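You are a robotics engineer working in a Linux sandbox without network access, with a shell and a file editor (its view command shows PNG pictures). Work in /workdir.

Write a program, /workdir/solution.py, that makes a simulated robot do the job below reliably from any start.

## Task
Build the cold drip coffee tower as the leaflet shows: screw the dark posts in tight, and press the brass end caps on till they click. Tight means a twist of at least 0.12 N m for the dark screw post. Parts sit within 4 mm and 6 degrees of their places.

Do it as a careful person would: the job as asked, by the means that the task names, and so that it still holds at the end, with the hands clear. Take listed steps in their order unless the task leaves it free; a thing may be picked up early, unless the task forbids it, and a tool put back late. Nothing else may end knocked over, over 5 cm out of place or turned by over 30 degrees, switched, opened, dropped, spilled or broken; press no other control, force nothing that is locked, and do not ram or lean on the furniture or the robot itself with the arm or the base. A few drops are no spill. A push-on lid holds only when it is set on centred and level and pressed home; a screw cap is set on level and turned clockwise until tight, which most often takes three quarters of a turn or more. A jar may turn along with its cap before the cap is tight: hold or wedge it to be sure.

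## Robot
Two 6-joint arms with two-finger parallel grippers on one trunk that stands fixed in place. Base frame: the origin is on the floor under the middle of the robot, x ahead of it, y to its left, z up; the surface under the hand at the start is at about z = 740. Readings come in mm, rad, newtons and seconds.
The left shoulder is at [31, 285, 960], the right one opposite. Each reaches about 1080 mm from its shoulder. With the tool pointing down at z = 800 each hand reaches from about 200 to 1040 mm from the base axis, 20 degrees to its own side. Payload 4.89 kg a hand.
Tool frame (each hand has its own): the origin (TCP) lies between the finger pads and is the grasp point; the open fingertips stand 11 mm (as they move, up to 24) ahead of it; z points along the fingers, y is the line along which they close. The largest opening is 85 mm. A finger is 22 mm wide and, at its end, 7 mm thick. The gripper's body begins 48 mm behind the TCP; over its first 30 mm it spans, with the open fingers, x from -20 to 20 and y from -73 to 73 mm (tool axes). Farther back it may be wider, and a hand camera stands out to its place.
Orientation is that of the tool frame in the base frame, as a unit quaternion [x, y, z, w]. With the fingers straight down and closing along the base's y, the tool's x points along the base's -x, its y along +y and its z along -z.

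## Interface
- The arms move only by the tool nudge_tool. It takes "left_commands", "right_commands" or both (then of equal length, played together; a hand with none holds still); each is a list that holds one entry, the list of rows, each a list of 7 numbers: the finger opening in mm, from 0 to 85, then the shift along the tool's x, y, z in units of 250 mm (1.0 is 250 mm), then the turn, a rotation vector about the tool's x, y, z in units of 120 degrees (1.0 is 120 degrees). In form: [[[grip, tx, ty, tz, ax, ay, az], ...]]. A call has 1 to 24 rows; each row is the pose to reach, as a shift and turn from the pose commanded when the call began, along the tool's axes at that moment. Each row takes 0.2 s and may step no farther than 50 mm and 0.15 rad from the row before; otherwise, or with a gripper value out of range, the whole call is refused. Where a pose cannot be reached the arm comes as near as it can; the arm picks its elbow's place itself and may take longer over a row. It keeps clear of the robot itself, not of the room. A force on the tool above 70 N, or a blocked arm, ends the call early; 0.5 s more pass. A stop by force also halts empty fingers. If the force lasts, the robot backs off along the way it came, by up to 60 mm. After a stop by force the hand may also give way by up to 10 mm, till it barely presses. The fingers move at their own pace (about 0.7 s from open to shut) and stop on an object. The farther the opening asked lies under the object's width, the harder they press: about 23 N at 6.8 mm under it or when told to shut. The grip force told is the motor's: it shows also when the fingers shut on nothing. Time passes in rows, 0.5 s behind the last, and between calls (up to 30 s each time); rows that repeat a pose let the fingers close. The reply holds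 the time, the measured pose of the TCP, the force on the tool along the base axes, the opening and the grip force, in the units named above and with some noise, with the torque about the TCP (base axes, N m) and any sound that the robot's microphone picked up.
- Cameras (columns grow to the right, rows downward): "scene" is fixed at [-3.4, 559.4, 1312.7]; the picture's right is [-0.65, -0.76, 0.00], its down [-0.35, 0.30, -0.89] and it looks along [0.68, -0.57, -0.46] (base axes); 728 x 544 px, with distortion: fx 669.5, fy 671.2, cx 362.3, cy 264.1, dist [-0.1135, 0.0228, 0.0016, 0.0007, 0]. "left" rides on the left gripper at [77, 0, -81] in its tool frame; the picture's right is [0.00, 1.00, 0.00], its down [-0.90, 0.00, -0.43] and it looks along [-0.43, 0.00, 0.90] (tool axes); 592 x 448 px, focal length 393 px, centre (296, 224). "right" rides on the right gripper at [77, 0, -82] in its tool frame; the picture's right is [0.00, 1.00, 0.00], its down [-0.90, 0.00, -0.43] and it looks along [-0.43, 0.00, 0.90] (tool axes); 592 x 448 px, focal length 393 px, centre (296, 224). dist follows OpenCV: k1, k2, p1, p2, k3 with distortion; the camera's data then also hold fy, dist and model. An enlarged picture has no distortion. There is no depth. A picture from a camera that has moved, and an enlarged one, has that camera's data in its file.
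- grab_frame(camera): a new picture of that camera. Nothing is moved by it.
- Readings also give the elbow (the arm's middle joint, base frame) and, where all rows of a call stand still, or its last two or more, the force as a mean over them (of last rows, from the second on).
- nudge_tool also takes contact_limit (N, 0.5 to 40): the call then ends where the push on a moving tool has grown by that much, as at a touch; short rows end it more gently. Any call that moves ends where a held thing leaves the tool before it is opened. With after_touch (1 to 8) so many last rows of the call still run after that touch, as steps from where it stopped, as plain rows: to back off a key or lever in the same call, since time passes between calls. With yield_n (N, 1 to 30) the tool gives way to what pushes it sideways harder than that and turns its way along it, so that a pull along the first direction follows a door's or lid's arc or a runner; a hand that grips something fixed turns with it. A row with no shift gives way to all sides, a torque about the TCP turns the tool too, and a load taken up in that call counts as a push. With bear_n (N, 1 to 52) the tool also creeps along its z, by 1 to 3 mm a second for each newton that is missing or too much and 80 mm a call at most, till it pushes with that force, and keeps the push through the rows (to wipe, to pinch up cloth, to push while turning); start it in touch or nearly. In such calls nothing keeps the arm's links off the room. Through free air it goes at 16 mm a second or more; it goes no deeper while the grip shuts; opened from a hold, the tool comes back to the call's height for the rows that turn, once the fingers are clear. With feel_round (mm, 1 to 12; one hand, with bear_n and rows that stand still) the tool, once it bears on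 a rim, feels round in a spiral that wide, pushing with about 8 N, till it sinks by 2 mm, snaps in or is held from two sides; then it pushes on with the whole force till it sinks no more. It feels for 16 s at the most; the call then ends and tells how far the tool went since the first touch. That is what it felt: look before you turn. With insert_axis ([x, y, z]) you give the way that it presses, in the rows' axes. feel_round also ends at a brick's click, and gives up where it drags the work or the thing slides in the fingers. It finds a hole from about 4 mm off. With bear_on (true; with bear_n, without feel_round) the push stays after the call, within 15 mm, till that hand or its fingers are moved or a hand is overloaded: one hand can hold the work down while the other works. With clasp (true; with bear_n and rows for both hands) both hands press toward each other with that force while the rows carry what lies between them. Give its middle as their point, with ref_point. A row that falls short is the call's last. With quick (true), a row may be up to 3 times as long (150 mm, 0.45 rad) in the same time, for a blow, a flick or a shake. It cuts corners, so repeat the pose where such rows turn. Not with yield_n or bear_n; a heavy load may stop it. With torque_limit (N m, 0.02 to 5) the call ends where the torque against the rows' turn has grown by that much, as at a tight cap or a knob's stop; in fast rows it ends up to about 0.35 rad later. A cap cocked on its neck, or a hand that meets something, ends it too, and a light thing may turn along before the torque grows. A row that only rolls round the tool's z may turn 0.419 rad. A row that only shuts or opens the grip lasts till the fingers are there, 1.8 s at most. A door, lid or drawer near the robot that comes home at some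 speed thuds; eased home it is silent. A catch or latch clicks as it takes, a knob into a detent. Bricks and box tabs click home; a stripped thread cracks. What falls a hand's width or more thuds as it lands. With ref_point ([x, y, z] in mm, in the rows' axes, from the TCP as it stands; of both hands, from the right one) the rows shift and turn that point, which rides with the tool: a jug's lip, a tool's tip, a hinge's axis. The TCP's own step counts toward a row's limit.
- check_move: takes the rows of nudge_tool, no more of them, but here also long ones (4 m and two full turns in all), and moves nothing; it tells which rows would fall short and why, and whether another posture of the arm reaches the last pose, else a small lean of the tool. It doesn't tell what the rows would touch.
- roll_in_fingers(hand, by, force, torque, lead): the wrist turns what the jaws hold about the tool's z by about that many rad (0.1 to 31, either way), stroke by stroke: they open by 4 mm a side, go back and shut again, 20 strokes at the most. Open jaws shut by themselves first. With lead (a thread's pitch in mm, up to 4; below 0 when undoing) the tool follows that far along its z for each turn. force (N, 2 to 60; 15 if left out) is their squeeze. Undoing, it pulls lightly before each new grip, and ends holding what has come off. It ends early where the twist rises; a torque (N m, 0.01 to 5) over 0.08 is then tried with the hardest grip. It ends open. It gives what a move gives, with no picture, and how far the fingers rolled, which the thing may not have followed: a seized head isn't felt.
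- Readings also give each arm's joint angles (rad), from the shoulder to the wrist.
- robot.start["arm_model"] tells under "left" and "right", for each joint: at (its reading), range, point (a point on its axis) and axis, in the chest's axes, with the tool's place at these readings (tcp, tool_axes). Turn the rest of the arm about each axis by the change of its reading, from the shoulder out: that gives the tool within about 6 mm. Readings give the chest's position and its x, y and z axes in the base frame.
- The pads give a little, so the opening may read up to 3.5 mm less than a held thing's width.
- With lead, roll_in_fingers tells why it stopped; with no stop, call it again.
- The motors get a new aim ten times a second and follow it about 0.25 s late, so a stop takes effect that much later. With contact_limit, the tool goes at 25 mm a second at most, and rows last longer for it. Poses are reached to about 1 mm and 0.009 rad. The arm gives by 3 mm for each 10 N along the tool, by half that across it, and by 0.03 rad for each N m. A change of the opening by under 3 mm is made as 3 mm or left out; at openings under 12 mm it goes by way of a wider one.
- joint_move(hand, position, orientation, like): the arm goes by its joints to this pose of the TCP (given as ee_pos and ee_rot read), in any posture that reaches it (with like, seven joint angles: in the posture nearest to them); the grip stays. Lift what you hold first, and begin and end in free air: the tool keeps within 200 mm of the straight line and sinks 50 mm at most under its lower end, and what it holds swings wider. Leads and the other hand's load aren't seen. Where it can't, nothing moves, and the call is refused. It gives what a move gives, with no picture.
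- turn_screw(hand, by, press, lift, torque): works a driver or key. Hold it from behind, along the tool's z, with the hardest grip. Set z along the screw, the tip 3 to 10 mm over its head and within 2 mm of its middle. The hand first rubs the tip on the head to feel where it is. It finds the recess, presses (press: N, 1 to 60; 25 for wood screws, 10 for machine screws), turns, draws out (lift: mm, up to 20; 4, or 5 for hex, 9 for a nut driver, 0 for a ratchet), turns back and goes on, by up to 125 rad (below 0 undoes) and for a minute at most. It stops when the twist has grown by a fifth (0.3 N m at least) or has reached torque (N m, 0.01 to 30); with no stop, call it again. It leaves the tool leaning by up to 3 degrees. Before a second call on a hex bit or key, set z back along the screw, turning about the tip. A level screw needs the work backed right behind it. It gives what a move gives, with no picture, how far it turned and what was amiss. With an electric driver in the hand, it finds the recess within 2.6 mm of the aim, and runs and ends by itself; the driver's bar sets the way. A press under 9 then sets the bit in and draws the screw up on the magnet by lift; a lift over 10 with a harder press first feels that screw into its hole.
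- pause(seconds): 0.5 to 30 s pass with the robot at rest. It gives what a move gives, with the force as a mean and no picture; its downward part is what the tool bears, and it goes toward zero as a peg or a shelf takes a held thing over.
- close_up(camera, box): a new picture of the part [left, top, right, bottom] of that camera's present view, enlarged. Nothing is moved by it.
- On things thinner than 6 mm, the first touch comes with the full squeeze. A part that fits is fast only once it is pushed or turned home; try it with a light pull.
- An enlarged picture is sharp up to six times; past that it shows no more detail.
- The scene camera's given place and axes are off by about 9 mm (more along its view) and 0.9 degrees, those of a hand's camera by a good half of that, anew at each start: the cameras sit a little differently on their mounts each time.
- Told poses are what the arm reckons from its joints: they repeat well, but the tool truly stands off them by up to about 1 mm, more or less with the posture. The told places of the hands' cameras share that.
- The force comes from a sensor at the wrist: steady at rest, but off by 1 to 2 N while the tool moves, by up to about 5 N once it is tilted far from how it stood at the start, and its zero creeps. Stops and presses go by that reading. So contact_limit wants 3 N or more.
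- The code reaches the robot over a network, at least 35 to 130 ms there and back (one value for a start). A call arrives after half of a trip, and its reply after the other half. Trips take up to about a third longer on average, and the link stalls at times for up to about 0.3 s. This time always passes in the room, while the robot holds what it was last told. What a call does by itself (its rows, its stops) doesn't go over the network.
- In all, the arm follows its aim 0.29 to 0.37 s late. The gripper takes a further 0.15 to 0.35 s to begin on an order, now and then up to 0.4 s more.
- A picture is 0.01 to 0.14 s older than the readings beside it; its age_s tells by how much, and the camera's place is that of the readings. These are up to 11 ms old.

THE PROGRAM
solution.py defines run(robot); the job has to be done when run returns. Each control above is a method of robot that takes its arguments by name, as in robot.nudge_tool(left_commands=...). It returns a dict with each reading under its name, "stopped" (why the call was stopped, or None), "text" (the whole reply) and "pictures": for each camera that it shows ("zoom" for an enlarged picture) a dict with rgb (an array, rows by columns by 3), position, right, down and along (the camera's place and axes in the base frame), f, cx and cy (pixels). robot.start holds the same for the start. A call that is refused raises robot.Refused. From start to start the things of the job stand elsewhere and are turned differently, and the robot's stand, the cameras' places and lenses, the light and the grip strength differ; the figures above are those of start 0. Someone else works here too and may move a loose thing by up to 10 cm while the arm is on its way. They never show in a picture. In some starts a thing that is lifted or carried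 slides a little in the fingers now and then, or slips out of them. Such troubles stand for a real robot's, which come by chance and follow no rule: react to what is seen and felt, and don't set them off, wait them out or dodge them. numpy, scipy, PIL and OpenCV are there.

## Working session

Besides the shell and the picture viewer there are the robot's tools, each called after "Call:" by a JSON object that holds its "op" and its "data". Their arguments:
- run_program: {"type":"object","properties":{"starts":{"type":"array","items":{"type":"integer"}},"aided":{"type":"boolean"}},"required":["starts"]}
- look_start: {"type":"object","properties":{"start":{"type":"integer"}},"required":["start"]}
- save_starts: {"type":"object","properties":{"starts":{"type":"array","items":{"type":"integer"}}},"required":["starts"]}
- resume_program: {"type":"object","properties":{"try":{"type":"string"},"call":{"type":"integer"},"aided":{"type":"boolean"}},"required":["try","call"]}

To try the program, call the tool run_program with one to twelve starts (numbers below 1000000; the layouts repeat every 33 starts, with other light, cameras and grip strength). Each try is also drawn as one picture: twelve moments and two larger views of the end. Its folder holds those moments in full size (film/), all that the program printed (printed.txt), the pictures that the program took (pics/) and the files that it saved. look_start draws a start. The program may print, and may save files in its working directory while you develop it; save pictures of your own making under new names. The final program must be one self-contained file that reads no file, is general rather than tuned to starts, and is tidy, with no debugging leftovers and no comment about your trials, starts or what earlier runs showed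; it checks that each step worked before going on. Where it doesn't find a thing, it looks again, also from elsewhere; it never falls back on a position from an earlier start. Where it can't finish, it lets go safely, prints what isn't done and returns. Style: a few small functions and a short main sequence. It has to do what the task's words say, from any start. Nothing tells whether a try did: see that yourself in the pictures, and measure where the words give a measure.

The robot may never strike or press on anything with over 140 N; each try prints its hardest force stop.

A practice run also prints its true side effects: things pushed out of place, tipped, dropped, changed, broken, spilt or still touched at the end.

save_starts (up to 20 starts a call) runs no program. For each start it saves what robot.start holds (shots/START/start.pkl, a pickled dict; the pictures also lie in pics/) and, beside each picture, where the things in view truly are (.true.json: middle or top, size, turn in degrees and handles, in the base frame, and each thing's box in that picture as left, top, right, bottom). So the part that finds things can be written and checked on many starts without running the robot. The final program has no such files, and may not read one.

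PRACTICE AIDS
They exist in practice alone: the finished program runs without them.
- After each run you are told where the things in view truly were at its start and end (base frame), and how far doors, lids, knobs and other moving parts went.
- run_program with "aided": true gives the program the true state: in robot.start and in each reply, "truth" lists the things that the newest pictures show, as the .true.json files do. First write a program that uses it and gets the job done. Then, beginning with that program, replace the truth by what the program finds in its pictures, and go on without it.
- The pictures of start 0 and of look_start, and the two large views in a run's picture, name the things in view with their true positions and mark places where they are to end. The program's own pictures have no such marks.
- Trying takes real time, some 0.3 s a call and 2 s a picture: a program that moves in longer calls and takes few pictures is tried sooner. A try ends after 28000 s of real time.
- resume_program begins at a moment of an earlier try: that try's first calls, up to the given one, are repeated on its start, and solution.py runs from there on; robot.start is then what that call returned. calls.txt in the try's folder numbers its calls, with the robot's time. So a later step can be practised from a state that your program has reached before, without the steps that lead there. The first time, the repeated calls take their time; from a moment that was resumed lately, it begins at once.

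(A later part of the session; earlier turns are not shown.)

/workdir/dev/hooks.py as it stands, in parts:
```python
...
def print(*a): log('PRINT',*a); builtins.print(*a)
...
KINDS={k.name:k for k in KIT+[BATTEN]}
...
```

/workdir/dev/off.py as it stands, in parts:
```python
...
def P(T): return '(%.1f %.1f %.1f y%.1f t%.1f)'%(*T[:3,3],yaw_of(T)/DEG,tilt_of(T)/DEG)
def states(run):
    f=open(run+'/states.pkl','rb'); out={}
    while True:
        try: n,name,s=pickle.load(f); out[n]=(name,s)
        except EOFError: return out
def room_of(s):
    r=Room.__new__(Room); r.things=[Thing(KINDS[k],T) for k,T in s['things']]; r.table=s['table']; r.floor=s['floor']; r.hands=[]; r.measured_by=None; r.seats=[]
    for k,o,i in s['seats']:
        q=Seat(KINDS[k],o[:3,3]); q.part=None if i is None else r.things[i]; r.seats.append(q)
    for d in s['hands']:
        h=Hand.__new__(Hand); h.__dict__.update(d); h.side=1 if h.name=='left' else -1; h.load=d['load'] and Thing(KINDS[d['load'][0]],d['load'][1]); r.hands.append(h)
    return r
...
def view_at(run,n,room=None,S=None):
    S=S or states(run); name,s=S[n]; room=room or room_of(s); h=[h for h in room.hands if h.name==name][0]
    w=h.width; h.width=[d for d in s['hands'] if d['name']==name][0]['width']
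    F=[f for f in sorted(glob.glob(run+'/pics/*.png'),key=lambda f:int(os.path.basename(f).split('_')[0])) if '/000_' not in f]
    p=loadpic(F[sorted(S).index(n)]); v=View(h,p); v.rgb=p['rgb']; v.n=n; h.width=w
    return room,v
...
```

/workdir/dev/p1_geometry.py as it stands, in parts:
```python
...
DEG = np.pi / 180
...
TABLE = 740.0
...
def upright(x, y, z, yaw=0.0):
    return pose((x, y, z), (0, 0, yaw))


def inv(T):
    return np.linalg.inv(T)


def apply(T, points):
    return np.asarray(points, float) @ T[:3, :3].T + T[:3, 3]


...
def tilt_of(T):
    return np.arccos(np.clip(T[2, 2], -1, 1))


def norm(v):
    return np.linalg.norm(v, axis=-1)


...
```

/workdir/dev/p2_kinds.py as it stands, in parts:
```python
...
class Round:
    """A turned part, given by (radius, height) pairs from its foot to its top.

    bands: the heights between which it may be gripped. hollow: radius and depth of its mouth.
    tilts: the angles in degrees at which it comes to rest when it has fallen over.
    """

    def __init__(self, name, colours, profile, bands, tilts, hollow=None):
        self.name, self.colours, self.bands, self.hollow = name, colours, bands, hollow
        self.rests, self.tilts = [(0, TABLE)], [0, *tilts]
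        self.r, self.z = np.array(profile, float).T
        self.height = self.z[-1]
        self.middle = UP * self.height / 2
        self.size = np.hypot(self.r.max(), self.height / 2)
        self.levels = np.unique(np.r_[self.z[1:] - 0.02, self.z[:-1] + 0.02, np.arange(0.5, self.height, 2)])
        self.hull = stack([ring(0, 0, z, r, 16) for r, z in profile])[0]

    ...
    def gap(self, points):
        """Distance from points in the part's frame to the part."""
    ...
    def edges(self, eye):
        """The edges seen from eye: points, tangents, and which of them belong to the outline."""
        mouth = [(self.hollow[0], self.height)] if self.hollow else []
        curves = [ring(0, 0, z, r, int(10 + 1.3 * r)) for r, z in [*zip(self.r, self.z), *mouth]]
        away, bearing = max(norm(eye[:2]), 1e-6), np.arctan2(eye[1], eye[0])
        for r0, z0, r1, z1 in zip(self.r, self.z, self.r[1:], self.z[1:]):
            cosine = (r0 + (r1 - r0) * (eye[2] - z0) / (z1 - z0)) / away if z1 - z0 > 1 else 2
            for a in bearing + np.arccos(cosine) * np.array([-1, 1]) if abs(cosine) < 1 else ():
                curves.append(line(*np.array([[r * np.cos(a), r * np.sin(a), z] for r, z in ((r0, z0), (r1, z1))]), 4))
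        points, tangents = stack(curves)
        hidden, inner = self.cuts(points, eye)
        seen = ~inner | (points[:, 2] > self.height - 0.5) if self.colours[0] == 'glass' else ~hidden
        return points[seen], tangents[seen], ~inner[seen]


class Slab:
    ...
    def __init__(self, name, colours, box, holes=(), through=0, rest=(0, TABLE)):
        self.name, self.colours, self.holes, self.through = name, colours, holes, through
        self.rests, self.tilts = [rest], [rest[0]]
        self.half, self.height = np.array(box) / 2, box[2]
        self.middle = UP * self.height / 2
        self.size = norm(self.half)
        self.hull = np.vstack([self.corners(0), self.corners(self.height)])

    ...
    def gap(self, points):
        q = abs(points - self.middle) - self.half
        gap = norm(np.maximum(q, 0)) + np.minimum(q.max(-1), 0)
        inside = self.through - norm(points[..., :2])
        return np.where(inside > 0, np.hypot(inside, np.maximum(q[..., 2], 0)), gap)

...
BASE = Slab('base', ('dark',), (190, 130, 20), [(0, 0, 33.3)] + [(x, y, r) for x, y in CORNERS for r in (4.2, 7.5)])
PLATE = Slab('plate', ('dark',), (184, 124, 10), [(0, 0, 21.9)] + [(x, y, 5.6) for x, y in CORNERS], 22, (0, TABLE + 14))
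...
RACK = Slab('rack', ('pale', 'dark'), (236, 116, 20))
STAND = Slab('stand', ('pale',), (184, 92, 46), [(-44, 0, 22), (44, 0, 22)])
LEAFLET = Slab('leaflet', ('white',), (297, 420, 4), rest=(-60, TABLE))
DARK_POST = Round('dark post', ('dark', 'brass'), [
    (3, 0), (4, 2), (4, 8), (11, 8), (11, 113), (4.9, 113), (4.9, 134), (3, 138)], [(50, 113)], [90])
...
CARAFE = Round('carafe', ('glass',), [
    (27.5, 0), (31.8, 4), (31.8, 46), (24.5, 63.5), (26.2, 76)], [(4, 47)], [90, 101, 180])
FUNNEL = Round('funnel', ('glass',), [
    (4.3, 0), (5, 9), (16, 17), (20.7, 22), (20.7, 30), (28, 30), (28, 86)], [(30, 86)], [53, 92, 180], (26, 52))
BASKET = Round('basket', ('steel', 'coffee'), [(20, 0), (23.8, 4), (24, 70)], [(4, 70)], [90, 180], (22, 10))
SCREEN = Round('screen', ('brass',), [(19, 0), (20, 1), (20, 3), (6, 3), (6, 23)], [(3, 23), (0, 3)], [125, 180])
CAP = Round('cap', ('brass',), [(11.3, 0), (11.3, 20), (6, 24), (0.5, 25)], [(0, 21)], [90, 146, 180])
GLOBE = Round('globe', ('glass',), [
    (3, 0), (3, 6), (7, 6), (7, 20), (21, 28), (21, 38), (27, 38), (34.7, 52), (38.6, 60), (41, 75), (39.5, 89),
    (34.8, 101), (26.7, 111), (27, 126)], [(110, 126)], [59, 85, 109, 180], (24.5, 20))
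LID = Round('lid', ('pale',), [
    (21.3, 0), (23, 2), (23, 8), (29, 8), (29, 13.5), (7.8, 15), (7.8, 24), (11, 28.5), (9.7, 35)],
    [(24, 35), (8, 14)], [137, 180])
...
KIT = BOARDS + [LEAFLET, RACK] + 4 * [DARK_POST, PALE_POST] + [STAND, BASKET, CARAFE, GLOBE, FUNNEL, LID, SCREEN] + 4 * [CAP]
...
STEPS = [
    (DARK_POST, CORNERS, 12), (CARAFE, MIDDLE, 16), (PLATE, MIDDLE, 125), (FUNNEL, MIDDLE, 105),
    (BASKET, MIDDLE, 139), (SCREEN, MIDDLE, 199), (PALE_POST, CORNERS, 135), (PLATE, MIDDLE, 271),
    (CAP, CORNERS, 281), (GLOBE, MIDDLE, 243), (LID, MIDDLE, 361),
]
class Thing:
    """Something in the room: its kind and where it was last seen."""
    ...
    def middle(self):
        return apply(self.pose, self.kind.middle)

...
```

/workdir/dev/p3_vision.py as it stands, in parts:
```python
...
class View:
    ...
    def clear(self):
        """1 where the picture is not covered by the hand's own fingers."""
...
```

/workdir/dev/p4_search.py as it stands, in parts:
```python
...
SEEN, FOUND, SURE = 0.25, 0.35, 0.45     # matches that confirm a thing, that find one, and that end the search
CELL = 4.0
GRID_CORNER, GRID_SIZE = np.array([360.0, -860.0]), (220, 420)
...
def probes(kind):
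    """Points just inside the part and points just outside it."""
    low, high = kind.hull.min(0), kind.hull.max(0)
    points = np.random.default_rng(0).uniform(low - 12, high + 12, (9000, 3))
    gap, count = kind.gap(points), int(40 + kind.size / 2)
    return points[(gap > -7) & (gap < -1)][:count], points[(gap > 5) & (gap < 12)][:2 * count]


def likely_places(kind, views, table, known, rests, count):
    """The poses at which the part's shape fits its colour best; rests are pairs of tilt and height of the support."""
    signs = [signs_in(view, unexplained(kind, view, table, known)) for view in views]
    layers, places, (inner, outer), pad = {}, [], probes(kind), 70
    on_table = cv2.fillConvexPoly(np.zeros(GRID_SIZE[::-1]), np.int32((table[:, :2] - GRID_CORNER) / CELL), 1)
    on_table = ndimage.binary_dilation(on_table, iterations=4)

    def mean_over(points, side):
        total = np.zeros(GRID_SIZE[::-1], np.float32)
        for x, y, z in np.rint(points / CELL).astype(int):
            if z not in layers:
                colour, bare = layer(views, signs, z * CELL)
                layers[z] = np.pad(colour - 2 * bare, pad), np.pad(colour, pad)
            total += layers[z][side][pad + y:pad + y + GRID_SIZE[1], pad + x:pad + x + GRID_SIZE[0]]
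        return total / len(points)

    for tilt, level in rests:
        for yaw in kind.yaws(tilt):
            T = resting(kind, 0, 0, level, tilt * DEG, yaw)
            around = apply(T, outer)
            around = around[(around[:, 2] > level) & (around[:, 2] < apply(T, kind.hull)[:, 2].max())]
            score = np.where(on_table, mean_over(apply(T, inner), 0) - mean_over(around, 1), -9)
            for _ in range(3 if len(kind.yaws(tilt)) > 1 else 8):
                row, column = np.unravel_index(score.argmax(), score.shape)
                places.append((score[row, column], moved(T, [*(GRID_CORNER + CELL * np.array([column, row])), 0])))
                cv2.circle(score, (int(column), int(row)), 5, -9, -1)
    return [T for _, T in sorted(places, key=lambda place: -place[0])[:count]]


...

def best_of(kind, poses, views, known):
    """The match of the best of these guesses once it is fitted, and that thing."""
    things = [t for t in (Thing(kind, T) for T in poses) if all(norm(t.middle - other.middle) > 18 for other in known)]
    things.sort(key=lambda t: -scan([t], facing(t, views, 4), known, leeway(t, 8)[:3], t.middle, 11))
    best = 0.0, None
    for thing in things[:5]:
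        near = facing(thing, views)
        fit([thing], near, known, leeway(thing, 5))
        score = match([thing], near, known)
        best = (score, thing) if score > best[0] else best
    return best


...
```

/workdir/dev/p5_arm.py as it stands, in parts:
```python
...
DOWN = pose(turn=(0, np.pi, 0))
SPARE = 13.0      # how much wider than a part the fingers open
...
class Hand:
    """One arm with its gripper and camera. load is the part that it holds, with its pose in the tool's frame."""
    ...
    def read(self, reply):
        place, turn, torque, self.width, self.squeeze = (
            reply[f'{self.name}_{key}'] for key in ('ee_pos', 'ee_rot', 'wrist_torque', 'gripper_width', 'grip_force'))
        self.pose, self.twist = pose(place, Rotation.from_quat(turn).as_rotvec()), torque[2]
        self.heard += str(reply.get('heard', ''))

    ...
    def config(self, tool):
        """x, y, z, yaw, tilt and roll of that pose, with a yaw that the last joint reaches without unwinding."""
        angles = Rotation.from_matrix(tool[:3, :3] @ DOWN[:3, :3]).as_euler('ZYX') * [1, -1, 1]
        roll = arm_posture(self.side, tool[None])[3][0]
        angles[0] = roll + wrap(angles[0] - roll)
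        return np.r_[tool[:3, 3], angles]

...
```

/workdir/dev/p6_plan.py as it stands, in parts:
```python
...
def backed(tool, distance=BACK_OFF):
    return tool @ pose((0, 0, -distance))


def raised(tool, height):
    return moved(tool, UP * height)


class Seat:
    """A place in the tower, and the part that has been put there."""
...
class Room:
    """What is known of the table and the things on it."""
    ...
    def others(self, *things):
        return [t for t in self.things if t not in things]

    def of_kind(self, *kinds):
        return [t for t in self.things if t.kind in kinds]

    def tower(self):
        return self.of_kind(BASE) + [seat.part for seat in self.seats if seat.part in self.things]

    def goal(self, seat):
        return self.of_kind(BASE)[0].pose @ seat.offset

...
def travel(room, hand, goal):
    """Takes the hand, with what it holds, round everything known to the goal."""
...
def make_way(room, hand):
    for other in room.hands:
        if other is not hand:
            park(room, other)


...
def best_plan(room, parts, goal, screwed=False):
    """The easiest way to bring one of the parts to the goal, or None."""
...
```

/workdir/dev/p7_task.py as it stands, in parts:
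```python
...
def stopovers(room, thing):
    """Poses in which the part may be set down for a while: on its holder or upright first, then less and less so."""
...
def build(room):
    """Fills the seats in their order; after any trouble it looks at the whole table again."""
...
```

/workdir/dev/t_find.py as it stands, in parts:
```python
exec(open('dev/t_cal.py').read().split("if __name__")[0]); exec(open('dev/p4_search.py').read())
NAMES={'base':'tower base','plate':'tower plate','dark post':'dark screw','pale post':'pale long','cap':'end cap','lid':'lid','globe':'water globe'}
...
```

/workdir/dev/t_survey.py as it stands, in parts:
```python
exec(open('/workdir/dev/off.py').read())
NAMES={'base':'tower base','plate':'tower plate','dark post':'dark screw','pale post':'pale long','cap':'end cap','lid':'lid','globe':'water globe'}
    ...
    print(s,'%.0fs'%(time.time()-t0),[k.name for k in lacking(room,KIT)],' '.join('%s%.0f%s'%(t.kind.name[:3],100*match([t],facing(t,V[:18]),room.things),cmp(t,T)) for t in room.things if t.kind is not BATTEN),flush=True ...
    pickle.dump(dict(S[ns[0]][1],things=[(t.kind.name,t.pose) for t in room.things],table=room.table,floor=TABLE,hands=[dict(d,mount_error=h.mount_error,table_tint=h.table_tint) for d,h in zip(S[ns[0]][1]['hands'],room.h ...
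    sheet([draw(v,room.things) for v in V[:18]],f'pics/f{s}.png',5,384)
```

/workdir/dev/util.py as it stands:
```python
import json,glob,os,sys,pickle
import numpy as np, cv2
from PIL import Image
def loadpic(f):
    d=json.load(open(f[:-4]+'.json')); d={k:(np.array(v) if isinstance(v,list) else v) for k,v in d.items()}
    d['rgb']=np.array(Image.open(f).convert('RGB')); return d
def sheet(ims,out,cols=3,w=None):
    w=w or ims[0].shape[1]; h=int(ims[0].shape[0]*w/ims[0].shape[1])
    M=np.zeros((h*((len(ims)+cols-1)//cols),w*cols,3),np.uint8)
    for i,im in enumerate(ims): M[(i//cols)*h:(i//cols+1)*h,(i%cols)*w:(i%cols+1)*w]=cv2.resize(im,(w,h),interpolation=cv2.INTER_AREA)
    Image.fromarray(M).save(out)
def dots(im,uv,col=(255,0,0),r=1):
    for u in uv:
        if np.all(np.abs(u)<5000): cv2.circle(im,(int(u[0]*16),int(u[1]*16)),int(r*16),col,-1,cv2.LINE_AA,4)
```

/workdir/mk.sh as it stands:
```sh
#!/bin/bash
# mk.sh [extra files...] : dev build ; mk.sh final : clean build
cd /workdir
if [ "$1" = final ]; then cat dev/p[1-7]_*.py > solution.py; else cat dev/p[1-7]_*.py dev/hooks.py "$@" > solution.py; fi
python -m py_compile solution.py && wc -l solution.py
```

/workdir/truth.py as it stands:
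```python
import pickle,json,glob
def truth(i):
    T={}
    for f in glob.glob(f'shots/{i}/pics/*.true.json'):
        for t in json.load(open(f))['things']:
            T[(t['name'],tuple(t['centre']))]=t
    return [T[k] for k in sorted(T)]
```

View /workdir/pics/b.png

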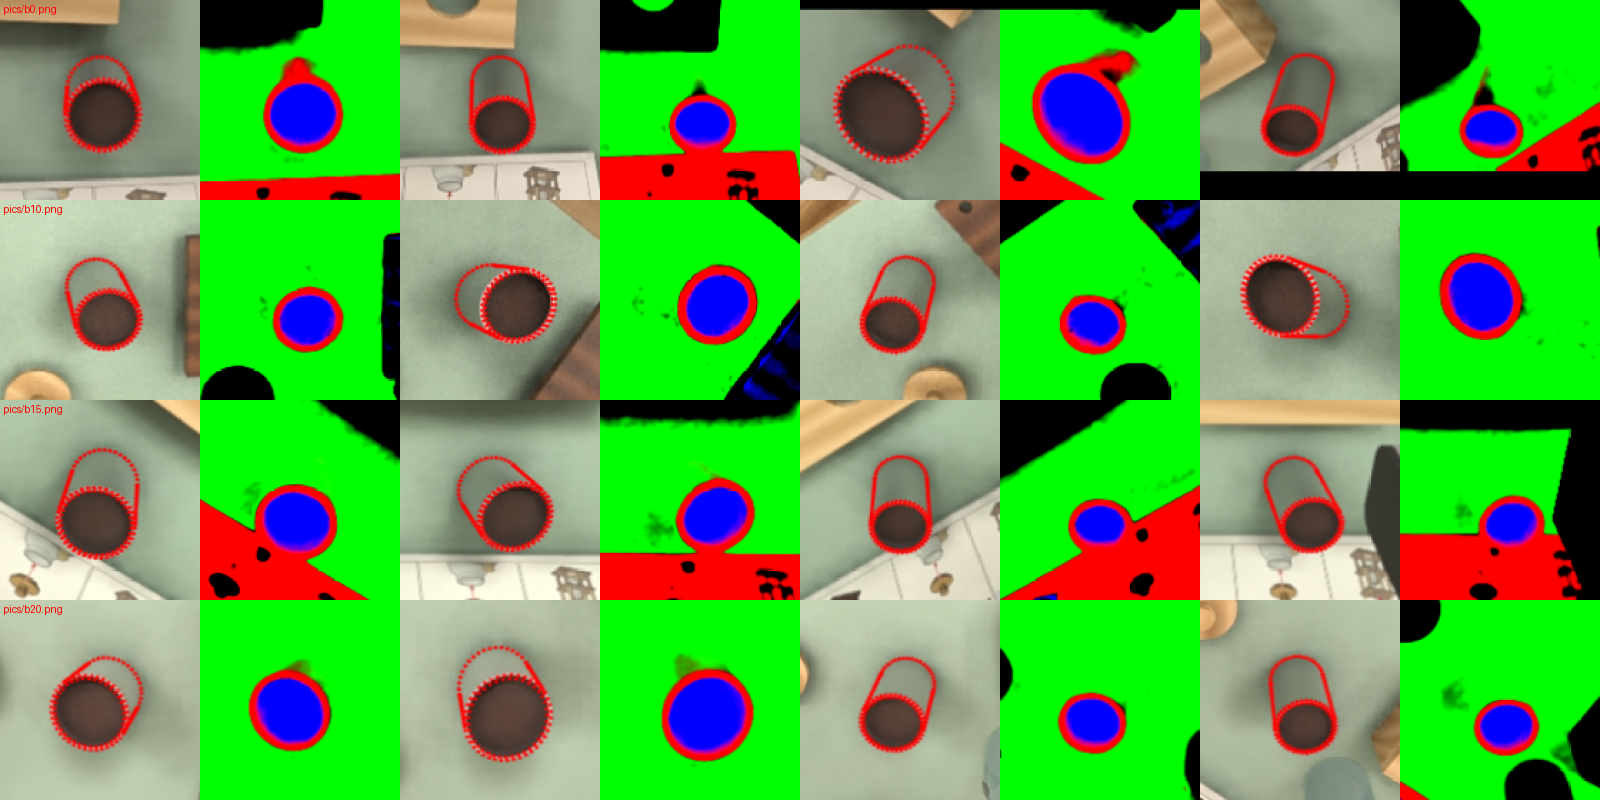

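```bash
cd /workdir; python - <<'E'
p='dev/p4_search.py'; s=open(p).read()
s=s.replace('''    """Points just inside the part and points just outside it."""
    low, high = kind.hull.min(0), kind.hull.max(0)
    points = np.random.default_rng(0).uniform(low - 12, high + 12, (9000, 3))
''','''    """Points just inside the part and points just outside it; bare steel mirrors the table and tells nothing."""
    low, high = kind.hull.min(0) - 12, kind.hull.max(0) + 12
    if 'steel' in kind.colours:
        low[2] = kind.height - 16
    points = np.random.default_rng(0).uniform(low, high, (9000, 3))
''')
s=s.replace("    return [T for _, T in sorted(places, key=lambda place: -place[0])[:count]]","    return [T for score, T in sorted(places, key=lambda place: -place[0])[:count] if score > GATE]")
s=s.replace("CELL = 4.0","GATE = -9\nCELL = 4.0")
open(p,'w').write(s)
E
cat > dev/t_b.py <<'E'
exec(open('/workdir/dev/off.py').read())
import pickle,inspect
src=open('dev/p4_search.py').read().replace("return [T for score, T in sorted","return [(score,T) for score, T in sorted"); exec(src)
for run in sys.argv[1:]:
    s=int(run.split('start')[1]); S=states(run); ns=sorted(S); room=room_of(pickle.load(open(f'worlds/{s%33}.pkl','rb')))
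    V=[view_at(run,n,room,S)[1] for n in ns if S[n][1]['floor']>TABLE][:18]
    for k in (PLATE,BASE,LEAFLET,RACK,STAND,BASKET,CARAFE,GLOBE,FUNNEL,LID,SCREEN,CAP):
        known=[t for t in room.things if t.kind in KIT[:KIT.index(k)] and t.kind is not BASKET]
        L=likely_places(k,V,room.table,known,k.rests,8)
        print(s,k.name,' '.join('%.2f%s'%(sc,'*'*any(norm(apply(T,k.middle)-t.middle)<15 for t in room.of_kind(k))) for sc,T in L),L[0][1][:2,3].round())
E
python dev/t_b.py runs/016_start0 runs/016_start10 > /tmp/a & python dev/t_b.py runs/016_start15 runs/016_start20; wait; cat /tmp/a
```

```text
15 plate 0.87* 0.85* 0.82* 0.82* 0.80* 0.75* 0.74 0.72 [620. 216.]
15 base 0.76* 0.72* 0.64* 0.61* 0.52* 0.46* 0.46* 0.39* [668.   4.]
15 leaflet 0.03* 0.02 0.02 0.01 0.01 0.01 0.01 0.01 [1038. -300.]
15 rack 0.79* 0.73* 0.68* 0.63* 0.53* 0.49* 0.45 0.44 [824. 248.]
15 stand 0.54* 0.44* 0.37* 0.26* 0.22* 0.18 0.17 0.17 [ 780. -228.]
15 basket 0.55 0.13 0.10 0.07 0.06 0.05 0.05 0.04 [ 900. -208.]
15 carafe 0.22 0.04 0.03* 0.00 0.00 0.00 0.00 0.00 [472.  36.]
15 globe 0.13* 0.00 0.00 0.00 0.00 0.00 0.00 0.00 [896.   4.]
15 funnel 0.16 0.01 0.00 0.00 0.00 0.00 0.00 0.00 [468.  40.]
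15 lid 0.55* 0.50 0.34 0.29 0.26 0.24 0.16 0.12 [ 656. -536.]
15 screen 0.71* 0.46 0.44 0.41 0.40 0.31 0.27 0.24 [ 760. -376.]
15 cap 0.67* 0.66* 0.64* 0.64 0.40 0.38 0.37* 0.34 [636. 540.]
20 plate 0.90* 0.87* 0.84* 0.82* 0.80* 0.79* 0.77 0.73 [700. 192.]
20 base 0.70* 0.65* 0.61* 0.55* 0.45* 0.43* 0.40* 0.38 [692. -16.]
20 leaflet 0.03 0.03 0.02 0.02 0.01 0.01 0.01 0.00 [1114. -292.]
20 rack 0.69* 0.68* 0.58* 0.55* 0.49* 0.48 0.47 0.45 [928. 264.]
20 stand 0.39* 0.33* 0.29* 0.17* 0.15* 0.09* 0.09 0.08 [ 832. -228.]
20 basket 0.53 0.31 0.15 0.11 0.11 0.10 0.08 0.07 [ 864. -412.]
20 carafe 0.16* 0.00 0.00 0.00 0.00 0.00 0.00 0.00 [ 924. -316.]
20 globe 0.15* 0.00 0.00 0.00 0.00 0.00 0.00 0.00 [884.  44.]
20 funnel 0.01 0.00 0.00 0.00 0.00 0.00 0.00 0.00 [664.  -4.]
20 lid 0.55* 0.25 0.17 0.15 0.13 0.12 0.12 0.06 [ 852. -520.]
20 screen 0.68* 0.42 0.40 0.37 0.37 0.28 0.27 0.24 [ 700. -488.]
20 cap 0.77 0.76 0.71* 0.69* 0.37 0.34 0.33* 0.33* [788. 436.]
0 plate 0.86* 0.85* 0.84 0.77 0.72* 0.72* 0.70* 0.69 [ 588. -368.]
0 base 0.77* 0.74* 0.66* 0.62* 0.50* 0.46* 0.41* 0.40 [ 788. -120.]
0 leaflet 0.03 0.03* 0.03 0.02 0.01 0.01 0.01 0.01 [1114. -480.]
0 rack 0.76* 0.75* 0.62* 0.56* 0.54* 0.53 0.52 0.47* [780. 124.]
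0 stand 0.34* 0.23* 0.22* 0.17 0.16 0.15 0.14 0.12 [ 784. -396.]
0 basket 0.56 0.19 0.12 0.09 0.07 0.06 0.06 0.05 [ 884. -312.]
0 carafe 0.28* 0.14 0.13 0.02 0.00 0.00 0.00 0.00 [ 884. -476.]
0 globe 0.05 0.00 0.00 0.00 0.00 0.00 0.00 0.00 [ 772. -408.]
0 funnel 0.10* 0.08 0.07 0.06 0.06 0.02 0.00 0.00 [ 704. -308.]
0 lid 0.56 0.52* 0.36 0.33 0.29 0.21 0.18 0.15 [ 796. -112.]
0 screen 0.66* 0.41 0.41 0.40 0.39 0.26 0.25 0.23 [ 728. -560.]
0 cap 0.67 0.67 0.63 0.59* 0.39* 0.38* 0.35* 0.34 [708. 276.]
10 plate 0.86* 0.85* 0.85* 0.83* 0.82 0.72 0.70* 0.70* [ 620. -312.]
10 base 0.78* 0.74* 0.69* 0.59* 0.54* 0.51* 0.49* 0.42 [840. -76.]
10 leaflet 0.03 0.02* 0.02 0.02 0.01 0.01 0.01 0.01 [1114. -340.]
10 rack 0.72* 0.67* 0.65* 0.57* 0.54* 0.45* 0.44 0.43 [884. 160.]
10 stand 0.50* 0.36* 0.35* 0.23* 0.20* 0.15 0.15 0.14 [ 832. -328.]
10 basket 0.64 0.09 0.06 0.05 0.04 0.04 0.04 0.04 [ 612. -476.]
10 carafe 0.27* 0.00 0.00 0.00 0.00 0.00 0.00 0.00 [ 932. -548.]
10 globe 0.17* 0.00 0.00 0.00 0.00 0.00 0.00 0.00 [604. -92.]
10 funnel 0.00 0.00 0.00 0.00 0.00 0.00 0.00 0.00 [ 532. -792.]
10 lid 0.57 0.57* 0.36 0.35 0.32 0.21 0.21 0.20 [848. -68.]
10 screen 0.67* 0.46 0.41 0.39 0.38 0.28 0.26 0.25 [ 856. -548.]
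10 cap 0.70* 0.70* 0.69 0.68* 0.41 0.37 0.35 0.34* [752. 200.]
```

```bash
cd /workdir; python - <<'E'
p='dev/p4_search.py'; s=open(p).read()
s=s.replace('''    """Points just inside the part and points just outside it; bare steel mirrors the table and tells nothing."""
    low, high = kind.hull.min(0) - 12, kind.hull.max(0) + 12
    if 'steel' in kind.colours:
        low[2] = kind.height - 16
    points = np.random.default_rng(0).uniform(low, high, (9000, 3))
''','''    """Points just inside the part and points just outside it."""
    points = np.random.default_rng(0).uniform(kind.hull.min(0) - 12, kind.hull.max(0) + 12, (9000, 3))
    points = points[points[:, 2] > kind.mirror]
''')
s=s.replace("    return [T for score, T in sorted(places, key=lambda place: -place[0])[:count] if score > GATE]","    return [T for _, T in sorted(places, key=lambda place: -place[0])[:count]]")
s=s.replace("GATE = -9\n","")
open(p,'w').write(s)
p='dev/p2_kinds.py'; s=open(p).read()
s=s.replace('''    tilts: the angles in degrees at which it comes to rest when it has fallen over.
''','''    tilts: the angles in degrees at which it comes to rest when it has fallen over.
    mirror: the height up to which it mirrors the table and so has no colour of its own.
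''')
s=s.replace('''bands, tilts, hollow=None):
        self.name, self.colours, self.bands, self.hollow = name, colours, bands, hollow''','''bands, tilts, hollow=None, mirror=-np.inf):
        self.name, self.colours, self.bands, self.hollow, self.mirror = name, colours, bands, hollow, mirror''')
s=s.replace("return points[seen], tangents[seen], ~inner[seen]","return points[seen], tangents[seen], (~inner & (points[:, 2] > self.mirror))[seen]")
s=s.replace("[(4, 70)], [90, 180], (22, 10))","[(4, 70)], [90, 180], (22, 10), 54)")
s=s.replace("        self.rests, self.tilts = [rest], [rest[0]]","        self.rests, self.tilts, self.mirror = [rest], [rest[0]], -np.inf")
open(p,'w').write(s)
E
(python dev/t_survey.py runs/016_start0 runs/016_start10 & python dev/t_survey.py runs/016_start15 runs/016_start20; wait)
```

```text
0 61s [] pla92 pla81 bas90 lea84 rac86 dar73 pal76 dar72 pal73 dar66 pal73 dar61 pal75 sta76 bas76 car73 glo52 fun63 lid83 scr94 cap70 cap59 cap66 cap70
15 66s [] pla93 pla93 bas87 lea92 rac92 dar73 pal78 dar71 pal74 dar70 pal76 dar67 pal71 sta71 bas65 car74 glo62 fun59 lid83 scr92 cap57 cap52 cap54 cap58
20 60s [] pla93 pla96 bas89 lea79 rac86 dar77 pal75 dar74 pal78 dar71 pal77 dar72 pal81 sta65 bas74 car71 glo59 fun55 lid85 scr92 cap59 cap65 cap64 cap67
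10 66s [] pla91 pla91 bas81 lea43 rac81 dar76 pal76 dar69 pal76 dar65 pal76 dar72 pal77 sta72 bas69 car73 glo55 fun58 lid85 scr88 cap61 cap61 cap60 cap56
```

```bash
cd /workdir; python - <<'E'
from truth import truth
for t in truth(0): print({k:v for k,v in t.items() if k!='box'})
E
cat dev/util.py | head -30
```

```text
{'name': 'brass end cap', 'centre': [706.0, 279.0, 752.0], 'size': [23.0, 23.0, 25.0], 'yaw': -84.0, 'tilt': 0, 'foot_top_z': [740.0, 765.0]}
{'name': 'coffee basket', 'centre': [879.0, -312.0, 775.0], 'size': [49.0, 47.0, 70.0], 'yaw': -7.0, 'tilt': 0, 'foot_top_z': [740.0, 810.0]}
{'name': 'coffee carafe', 'centre': [884.0, -474.0, 778.0], 'size': [64.0, 62.0, 76.0], 'yaw': -44.0, 'tilt': 0, 'foot_top_z': [740.0, 816.0]}
{'name': 'dark screw post', 'centre': [753.0, 158.0, 821.0], 'size': [22.0, 22.0, 138.0], 'yaw': -96.0, 'tilt': 0, 'foot_top_z': [752.0, 890.0]}
{'name': 'dark screw post', 'centre': [759.0, 213.0, 821.0], 'size': [22.0, 22.0, 138.0], 'yaw': -96.0, 'tilt': 0, 'foot_top_z': [752.0, 890.0]}
{'name': 'drip screen', 'centre': [725.0, -562.0, 751.0], 'size': [40.0, 40.0, 23.0], 'yaw': 158.0, 'tilt': 0, 'foot_top_z': [740.0, 763.0]}
{'name': 'drip tower base', 'centre': [782.0, -123.0, 750.0], 'size': [190.0, 130.0, 20.0], 'yaw': 1.0, 'tilt': 0, 'foot_top_z': [740.0, 760.0]}
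{'name': 'glass funnel', 'centre': [700.0, -315.0, 770.0], 'size': [56.0, 55.0, 86.0], 'yaw': -144.0, 'tilt': 53, 'foot_top_z': [717.0, 822.0]}
{'name': 'globe lid', 'centre': [633.0, -521.0, 757.0], 'size': [58.0, 57.0, 35.0], 'yaw': 156.0, 'tilt': 0, 'foot_top_z': [740.0, 775.0]}
{'name': 'pale long post', 'centre': [802.0, 40.0, 838.0], 'size': [22.0, 22.0, 157.0], 'yaw': -96.0, 'tilt': 0, 'foot_top_z': [760.0, 917.0]}
{'name': 'pale long post', 'centre': [808.0, 96.0, 838.0], 'size': [22.0, 22.0, 157.0], 'yaw': -96.0, 'tilt': 0, 'foot_top_z': [760.0, 917.0]}
{'name': 'pale long post', 'centre': [813.0, 152.0, 838.0], 'size': [22.0, 22.0, 157.0], 'yaw': -96.0, 'tilt': 0, 'foot_top_z': [760.0, 917.0]}
{'name': 'pale long post', 'centre': [819.0, 208.0, 838.0], 'size': [22.0, 22.0, 157.0], 'yaw': -96.0, 'tilt': 0, 'foot_top_z': [760.0, 917.0]}
{'name': 'tower plate', 'centre': [566.0, 25.0, 759.0], 'size': [184.0, 124.0, 10.0], 'yaw': -86.0, 'tilt': 0, 'foot_top_z': [754.0, 764.0]}
{'name': 'tower plate', 'centre': [586.0, -366.0, 759.0], 'size': [184.0, 124.0, 10.0], 'yaw': -92.0, 'tilt': 0, 'foot_top_z': [754.0, 764.0]}
{'name': 'water globe', 'centre': [776.0, -438.0, 811.0], 'size': [82.0, 80.0, 126.0], 'yaw': -92.0, 'tilt': 0, 'foot_top_z': [748.0, 874.0]}
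import json,glob,os,sys,pickle
import numpy as np, cv2
from PIL import Image
def loadpic(f):
    d=json.load(open(f[:-4]+'.json')); d={k:(np.array(v) if isinstance(v,list) else v) for k,v in d.items()}
    d['rgb']=np.array(Image.open(f).convert('RGB')); return d
def sheet(ims,out,cols=3,w=None):
    w=w or ims[0].shape[1]; h=int(ims[0].shape[0]*w/ims[0].shape[1])
    M=np.zeros((h*((len(ims)+cols-1)//cols),w*cols,3),np.uint8)
    for i,im in enumerate(ims): M[(i//cols)*h:(i//cols+1)*h,(i%cols)*w:(i%cols+1)*w]=cv2.resize(im,(w,h),interpolation=cv2.INTER_AREA)
    Image.fromarray(M).save(out)
def dots(im,uv,col=(255,0,0),r=1):
    for u in uv:
        if np.all(np.abs(u)<5000): cv2.circle(im,(int(u[0]*16),int(u[1]*16)),int(r*16),col,-1,cv2.LINE_AA,4)
```

```bash
cd /workdir; cat > dev/t_plan.py <<'E'
exec(open('/workdir/dev/off.py').read())
import pickle
def Q(h,T): q=h.config(T); return '(%.0f %.0f %.0f y%.0f t%.0f)'%(*q[:3],q[3]/DEG,q[4]/DEG)
COST=[]
def fake_move(h,goal,*a,**k): h.pose=goal; COST.append(goal)
Hand.move=fake_move
def dry(room,verbose):
    base=room.of_kind(BASE)[0].pose
    room.seats=[Seat(kind,(x,y,z)) for kind,places,z in STEPS for x,y in sorted(places,key=lambda place:-apply(base,[*place,0])[0])]
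    for h in room.hands: h.pose=upright(450,450*h.side,1150)@DOWN; h.width=85
    out=[]
    for t in room.of_kind(FUNNEL):
        if norm(t.middle[:2]-base[:2,3])<60:
            for spot in stopovers(room,t):
                if best_plan(room,[t],spot): t.pose=spot; out.append('aside'); break
    for seat in room.seats:
        t0=time.time(); goal=room.goal(seat); loose=[t for t in room.others(*room.tower()) if t.kind is seat.kind]
        p=best_plan(room,loose,goal,seat.kind is DARK_POST); note=''
        if not p:
            for t in loose[:1]:
                for spot in stopovers(room,t):
                    q=best_plan(room,[t],spot)
                    if q and (tilt_of(spot)<tilt_of(t.pose)-1 or best_plan(room,[Thing(t.kind,spot)],goal,seat.kind is DARK_POST)):
                        t.pose=spot; note='R'; p=best_plan(room,[t],goal,seat.kind is DARK_POST); break
        if not p:
            out.append(seat.kind.name[:4]+'=NONE'); loose[0].pose=goal; seat.part=loose[0]; continue
        t1=time.time(); h=p.hand; COST.clear()
        try:
            make_way(room,h); h.width=p.hold.width+SPARE; note+='a'; travel(room,h,backed(p.pick)); note=note[:-1]
            room.things.remove(p.thing); h.load=Thing(p.thing.kind,inv(p.hold.tool)); h.width=p.hold.width; h.pose=raised(p.pick,p.lift)
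            note+='b'; travel(room,h,raised(p.place,p.drop)); note=note[:-1]
        except Trouble as e: note+='!'
        if p.thing not in room.things: room.things.append(p.thing)
        if verbose: print('%-9s %.1f %s w%.0f hc%.1f pick %s lift %d place %s drop %d stroke %.1f %s | %.1fs %.1fs legs %d'%(seat.kind.name,p.cost,p.hand.name[0],p.hold.width,p.hold.cost,Q(h,p.pick),p.lift,Q(h,p.place),p.drop,p.stroke,note,t1-t0,time.time()-t1,len(COST)),flush=True)
        h.load=None; h.pose=backed(p.place); h.width=p.hold.width+SPARE; p.thing.pose=goal; seat.part=p.thing
        out.append('%s%.1f%s'%(seat.kind.name[:3],p.cost,note))
    return out
for a in sys.argv[1:]:
    v=a.endswith('v'); l=int(a.strip('v')); room=room_of(pickle.load(open(f'worlds/{l}.pkl','rb'))); t=time.time()
    r=dry(room,v); print(l,P(room.of_kind(BASE)[0].pose),' '.join(r),'%.0fs'%(time.time()-t),flush=True)
E
python dev/t_plan.py 0v > /tmp/a & python dev/t_plan.py 10v; wait; cat /tmp/a
```

```text
dark post 2.7 r w22 hc0.0 pick (875 69 847 y62 t30) lift 35 place (915 -108 846 y73 t30) drop 45 stroke 1.8  | 12.9s 0.1s legs 2
dark post 2.8 r w22 hc0.0 pick (855 119 853 y47 t30) lift 35 place (894 -24 852 y73 t30) drop 35 stroke 1.8  | 9.5s 0.1s legs 4
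dark post 2.3 l w22 hc0.0 pick (823 232 845 y-28 t15) lift 35 place (772 -139 843 y13 t15) drop 35 stroke 1.8  | 4.8s 0.1s legs 5
dark post 1.2 l w22 hc0.0 pick (842 177 859 y-13 t0) lift 35 place (755 -50 857 y-2 t0) drop 35 stroke 2.6  | 1.9s 0.1s legs 4
carafe    0.5 r w64 hc0.0 pick (937 -546 773 y-15 t15) lift 35 place (836 -78 789 y13 t15) drop 35 stroke 0.0  | 1.1s 0.1s legs 5
plate     0.5 r w42 hc0.0 pick (672 125 768 y93 t0) lift 35 place (844 -118 877 y13 t0) drop 55 stroke 0.0  | 0.1s 0.1s legs 5
basket    1.5 r w48 hc1.2 pick (610 -476 817 y-15 t15) lift 35 place (833 -79 955 y13 t15) drop 85 stroke 0.0  | 2.9s 0.1s legs 5
screen    2.4 r w12 hc1.9 pick (848 -548 778 y-15 t15) lift 35 place (831 -79 977 y13 t15) drop 35 stroke 0.0  | 1.0s 0.1s legs 3
pale post 1.7 r w22 hc0.0 pick (928 85 883 y32 t30) lift 35 place (910 -109 997 y28 t30) drop 45 stroke 0.0  | 4.8s 0.2s legs 5
pale post 0.8 l w22 hc0.0 pick (878 249 873 y-13 t30) lift 35 place (891 -15 987 y-32 t30) drop 45 stroke 0.0  | 3.0s 0.1s legs 5
pale post 0.8 l w22 hc0.0 pick (894 196 872 y-13 t30) lift 35 place (770 -135 987 y-32 t30) drop 45 stroke 0.0  | 2.4s 0.1s legs 4
pale post 0.2 l w22 hc0.0 pick (915 142 878 y-13 t15) lift 35 place (754 -50 992 y-32 t15) drop 45 stroke 0.0  | 1.1s 0.0s legs 5
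plate     2.2 r w72 hc1.0 pick (613 -256 760 y5 t-0) lift 35 place (780 -91 1017 y103 t0) drop 45 stroke 0.0  | 0.1s 0.1s legs 5
cap       2.1 r w23 hc1.1 pick (595 268 770 y45 t30) lift 35 place (910 -107 1050 y13 t30) drop 35 stroke 0.0  | 3.2s 0.1s legs 4
cap       2.1 r w23 hc1.1 pick (645 337 770 y45 t30) lift 35 place (890 -21 1050 y28 t30) drop 35 stroke 0.0  | 2.5s 0.0s legs 3
cap       2.0 r w23 hc1.3 pick (749 199 771 y0 t15) lift 35 place (772 -137 1051 y-17 t15) drop 35 stroke 0.0  | 2.4s 0.2s legs 5
globe     2.3 r w54 hc1.2 pick (602 -95 873 y30 t15) lift 35 place (833 -79 1114 y28 t15) drop 55 stroke 0.0  | 0.4s 0.1s legs 3
lid       2.8 r w22 hc2.0 pick (712 -522 782 y-15 t30) lift 35 place (830 -81 1144 y28 t30) drop 35 stroke 0.0  | 0.9s 0.1s legs 3
10 (835.1 -78.1 739.1 y12.8 t0.0) dar2.7 dar2.8 dar2.3 dar1.2 car0.5 pla0.5 funn=NONE bas1.5 scr2.4 pal1.7 pal0.8 pal0.8 pal0.2 pla2.2 cap2.1 cap2.1 cap2.0 cap=NONE glo2.3 lid2.8 133s
dark post 1.5 r w22 hc0.0 pick (741 45 849 y39 t15) lift 35 place (854 -168 849 y76 t15) drop 35 stroke 2.6  | 7.8s 0.1s legs 2
dark post 1.9 r w22 hc0.0 pick (747 101 858 y39 t15) lift 35 place (853 -78 859 y106 t15) drop 45 stroke 2.6  | 7.6s 0.3s legs 5
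dark post 1.4 r w22 hc0.0 pick (752 157 858 y39 t15) lift 35 place (709 -170 859 y46 t15) drop 35 stroke 2.6  | 5.8s 0.1s legs 4
dark post 1.2 l w22 hc0.0 pick (759 213 858 y24 t0) lift 35 place (709 -79 859 y1 t0) drop 35 stroke 2.6  | 2.4s 0.1s legs 3
carafe    0.1 r w64 hc0.0 pick (883 -473 771 y30 t0) lift 35 place (782 -123 788 y91 t0) drop 35 stroke 0.0  | 1.0s 0.2s legs 6
plate     0.4 r w42 hc0.0 pick (545 -365 768 y-92 t0) lift 75 place (782 -164 880 y1 t0) drop 55 stroke 0.0  | 0.1s 0.1s legs 5
funnel    0.8 r w56 hc0.0 pick (680 -320 789 y15 t37) lift 75 place (782 -121 916 y91 t-15) drop 45 stroke 0.0  | 1.5s 0.1s legs 5
basket    1.4 r w48 hc1.3 pick (879 -312 818 y0 t0) lift 35 place (782 -123 958 y16 t0) drop 85 stroke 0.0  | 2.9s 0.1s legs 4
screen    2.2 r w12 hc2.0 pick (724 -562 781 y-30 t-0) lift 35 place (782 -123 980 y1 t0) drop 35 stroke 0.0  | 1.2s 0.1s legs 4
pale post 0.2 r w22 hc0.0 pick (799 39 885 y24 t15) lift 35 place (851 -168 1001 y16 t15) drop 45 stroke 0.0  | 5.2s 0.0s legs 3
pale post 0.2 r w22 hc0.0 pick (805 94 885 y24 t15) lift 35 place (850 -78 1001 y16 t15) drop 45 stroke 0.0  | 2.9s 0.0s legs 4
pale post 0.4 l w22 hc0.0 pick (816 209 884 y-36 t15) lift 35 place (708 -167 1001 y-44 t15) drop 45 stroke 0.0  | 1.9s 0.1s legs 5
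pale post 0.2 l w22 hc0.0 pick (812 151 877 y-6 t15) lift 35 place (708 -78 994 y-29 t15) drop 45 stroke 0.0  | 1.3s 0.1s legs 3
plate     0.4 r w42 hc0.0 pick (607 27 768 y94 t0) lift 35 place (782 -164 1026 y1 t0) drop 45 stroke 0.0  | 0.1s 0.1s legs 5
cap       1.6 r w23 hc1.3 pick (575 172 771 y45 t15) lift 35 place (851 -168 1053 y16 t15) drop 35 stroke 0.0  | 5.2s 0.1s legs 4
globe     1.5 r w54 hc1.2 pick (774 -438 882 y-17 t15) lift 65 place (780 -123 1116 y1 t15) drop 55 stroke 0.0  | 0.4s 0.1s legs 4
lid       2.2 r w22 hc2.0 pick (631 -519 786 y-30 t15) lift 35 place (779 -123 1147 y1 t15) drop 35 stroke 0.0  | 1.0s 0.1s legs 3
0 (781.6 -122.9 741.4 y0.7 t0.0) dar1.5 dar1.9 dar1.4 dar1.2 car0.1 pla0.4 fun0.8 bas1.4 scr2.2 pal0.2 pal0.2 pal0.4 pal0.2 pla0.4 cap1.6 cap=NONE cap=NONE cap=NONE glo1.5 lid2.2 186s
```

```bash
cd /workdir; python - <<'E'
exec(open('/workdir/dev/off.py').read())
for l in (0,10,15,20):
    room=room_of(pickle.load(open(f'worlds/{l}.pkl','rb')))
    print(l,[P(t.pose) for t in room.of_kind(CAP,FUNNEL)],room.table[:,:2].round().tolist())
E
```

```text
0 ['(732.8 -305.3 744.7 y-164.6 t52.4)', '(855.2 -77.3 740.0 y0.0 t0.0)', '(576.9 173.9 740.2 y0.0 t0.0)', '(711.3 -77.5 739.1 y0.0 t0.0)', '(712.3 -167.4 738.7 y0.0 t0.0)'] [[480.0, 528.0], [480.0, -828.0], [1176.0, -828.0], [1176.0, 528.0]]
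10 ['(904.6 -199.6 745.8 y157.4 t51.7)', '(752.2 198.6 740.6 y0.0 t0.0)', '(598.4 272.0 740.9 y0.0 t0.0)', '(649.2 340.8 740.5 y0.0 t0.0)', '(911.0 -107.9 739.9 y0.0 t0.0)'] [[532.0, 576.0], [532.0, -776.0], [1228.0, -776.0], [1228.0, 576.0]]
15 ['(518.0 13.4 769.4 y-34.2 t92.9)', '(585.9 356.2 740.5 y0.0 t0.0)', '(635.2 538.4 739.8 y0.0 t0.0)', '(633.9 448.7 739.2 y0.0 t0.0)', '(722.1 -55.9 738.4 y0.0 t0.0)'] [[484.0, -680.0], [1176.0, -680.0], [1176.0, 676.0], [484.0, 676.0]]
20 ['(679.1 -22.3 757.9 y-17.8 t0.0)', '(768.0 0.5 740.0 y0.0 t0.0)', '(636.5 45.2 739.9 y0.0 t0.0)', '(575.3 437.7 739.1 y0.0 t0.0)', '(745.5 -83.1 738.5 y0.0 t0.0)'] [[532.0, -680.0], [1228.0, -680.0], [1228.0, 676.0], [532.0, 676.0]]
```

```bash
cd /workdir; python - <<'E'
p='dev/p4_search.py'; s=open(p).read()
s=s.replace('''    things = [t for t in (Thing(kind, T) for T in poses) if all(norm(t.middle - other.middle) > 18 for other in known)]
''','''    things = [t for t in (Thing(kind, T) for T in poses) if has_room(t, known)]
''')
s=s.replace('''def best_of(kind''','''def has_room(thing, known):
    return all(norm(thing.middle - other.middle) > 18 and other.gap(thing.middle) > 1 for other in known)


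def best_of(kind''')
s=s.replace("best = (score, thing) if score > best[0] else best","best = (score, thing) if score > best[0] and has_room(thing, known) else best")
open(p,'w').write(s)
E
cat > dev/x_resume.py <<'E'
def DEVRUN(robot):
    run_,n=open('/workdir/dev/resume.txt').read().split(); n=int(n); f=open(f'/workdir/runs/{run_}/states.pkl','rb')
    while True:
        k,name,s=pickle.load(f)
        if k==n: break
    _S['calls']=n; r=Room.__new__(Room); _S['room']=r
    r.things=[Thing(KINDS[k],T) for k,T in s['things']]; r.table=s['table']; r.floor=s['floor']; r.hands=[]; r.measured_by=None; r.seats=[]
    for k,o,i in s['seats']:
        q=Seat(KINDS[k],o[:3,3]); q.part=None if i is None else r.things[i]; r.seats.append(q)
    rep=robot.pause(seconds=0.5)
    for d in s['hands']:
        h=Hand.__new__(Hand); h.__dict__.update(d); h.side=1 if h.name=='left' else -1; h.robot=robot; h.heard=''; h.came_from=None
        h.load=d['load'] and Thing(KINDS[d['load'][0]],d['load'][1]); h.read(rep); r.hands.append(h)
    RESUMED(r)
def RESUMED(r):
    build(r)
E
./mk.sh
```

```text
1489 solution.py
```

Call:
{"op": "run_program", "data": {"starts": [0,1]}}

```text
start 0: the program ran to its end; ended at 2552 s after 1028 calls; force stops 0; side effects: none; picture: runs/017_start0/film.png
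truly, at the start (base frame, mm): drip tower base middle [782.0, -123.0, 750.0], turned 1.0 degrees; pale long post middle [819.0, 208.0, 838.0], turned -96.0 degrees; pale long post middle [813.0, 152.0, 838.0], turned -96.0 degrees; pale long post middle [808.0, 96.0, 838.0], turned -96.0 degrees; pale long post middle [802.0, 40.0, 838.0], turned -96.0 degrees; tower plate middle [566.0, 25.0, 759.0], turned -86.0 degrees; tower plate middle [586.0, -366.0, 759.0], turned -92.0 degrees; coffee carafe middle [884.0, -474.0, 778.0], turned -44.0 degrees; glass funnel middle [700.0, -315.0, 770.0], turned -144.0 degrees; coffee basket middle [879.0, -312.0, 775.0], turned -7.0 degrees; drip screen middle [725.0, -562.0, 751.0], turned 158.0 degrees; water globe middle [776.0, -438.0, 811.0], turned -92.0 degrees; globe lid middle [633.0, -521.0, 757.0], turned 156.0 degrees; dark screw post middle [759.0, 213.0, 821.0], turned -96.0 degrees; brass end cap middle [706.0, 279.0, 752.0], turned -84.0 degrees; dark screw post middle [753.0, 158.0, 821.0], turned -96.0 degrees
truly, at the end (base frame, mm): drip tower base middle [780.0, -124.0, 750.0], turned 1.0 degrees; pale long post middle [708.0, -171.0, 954.0], turned -104.0 degrees; pale long post middle [706.0, -80.0, 954.0], turned -119.0 degrees; pale long post middle [850.0, -77.0, 954.0], turned -103.0 degrees; pale long post middle [852.0, -167.0, 954.0], turned -103.0 degrees; tower plate middle [780.0, -124.0, 870.0], turned -179.0 degrees; tower plate middle [779.0, -124.0, 1015.0], turned 1.0 degrees; coffee carafe middle [779.0, -122.0, 794.0], turned 14.0 degrees; glass funnel middle [779.0, -123.0, 888.0], turned -76.0 degrees; coffee basket middle [779.0, -123.0, 914.0], turned 9.0 degrees; drip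 screen middle [779.0, -123.0, 951.0], turned -171.0 degrees; water globe middle [778.0, -124.0, 1043.0], turned -74.0 degrees; globe lid middle [776.0, -124.0, 1116.0], turned -173.0 degrees; dark screw post middle [707.0, -80.0, 821.0], turned -119.0 degrees; brass end cap middle [706.0, -80.0, 1033.0], turned -112.0 degrees; dark screw post middle [708.0, -170.0, 821.0], turned -83.0 degrees
Trouble: the dark post is not seen in its place.
Trouble: the fingers did not close on the carafe.
Trouble: the fingers did not close on the carafe.
Trouble: the fingers did not close on the carafe.
Trouble: the lid is not seen in its place.
Trouble: the lid is not seen in its place.
Trouble: the lid is not seen in its place.
Trouble: the lid is not seen in its place.
Not built in: lid.

start 1: the program ran to its end; ended at 2736 s after 1129 calls; force stops 0; side effects: none; picture: runs/017_start1/film.png
truly, at the start (base frame, mm): drip tower base middle [625.0, -178.0, 750.0], turned 178.0 degrees; pale long post middle [913.0, 61.0, 838.0], turned -113.0 degrees; pale long post middle [891.0, 10.0, 838.0], turned -113.0 degrees; pale long post middle [870.0, -42.0, 838.0], turned -113.0 degrees; pale long post middle [848.0, -94.0, 838.0], turned -113.0 degrees; tower plate middle [619.0, 50.0, 759.0], turned -73.0 degrees; tower plate middle [574.0, -384.0, 759.0], turned -90.0 degrees; coffee carafe middle [816.0, -649.0, 778.0], turned 81.0 degrees; glass funnel middle [799.0, -180.0, 783.0], turned -1.0 degrees; coffee basket middle [631.0, -638.0, 775.0], turned 176.0 degrees; drip screen middle [698.0, -345.0, 751.0], turned 76.0 degrees; water globe middle [803.0, -397.0, 811.0], turned -84.0 degrees; globe lid middle [756.0, -550.0, 757.0],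 turned 180.0 degrees; dark screw post middle [858.0, 85.0, 821.0], turned -113.0 degrees; brass end cap middle [656.0, 194.0, 752.0], turned -73.0 degrees; dark screw post middle [836.0, 33.0, 821.0], turned -113.0 degrees
truly, at the end (base frame, mm): drip tower base middle [626.0, -179.0, 750.0], turned 178.0 degrees; pale long post middle [553.0, -222.0, 954.0], turned -136.0 degrees; pale long post middle [555.0, -132.0, 954.0], turned -119.0 degrees; pale long post middle [696.0, -226.0, 954.0], turned -120.0 degrees; pale long post middle [700.0, -136.0, 954.0], turned -107.0 degrees; tower plate middle [626.0, -178.0, 870.0], turned -2.0 degrees; tower plate middle [626.0, -179.0, 1015.0], turned -2.0 degrees; coffee carafe middle [626.0, -178.0, 794.0], turned 168.0 degrees; glass funnel middle [625.0, -178.0, 888.0], turned -3.0 degrees; coffee basket middle [625.0, -177.0, 914.0], turned -141.0 degrees; drip screen middle [626.0, -177.0, 951.0], turned 89.0 degrees; water globe middle [803.0, -397.0, 811.0], turned -84.0 degrees; globe lid middle [756.0, -550.0, 757.0], turned 180.0 degrees; dark screw post middle [553.0, -221.0, 821.0], turned 100.0 degrees; brass end cap middle [696.0, -226.0, 1033.0], turned -105.0 degrees; dark screw post middle [556.0, -131.0, 821.0], turned -92.0 degrees
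Trouble: the cap does not go into its place.
Trouble: the part slipped out of the fingers.
Trouble: the cap does not go into its place.
Trouble: the fingers did not close on the cap.
Trouble: the cap is not where it was.
Trouble: the cap is not where it was.
Trouble: the cap is not where it was.
Not built in: cap, globe, lid.
```

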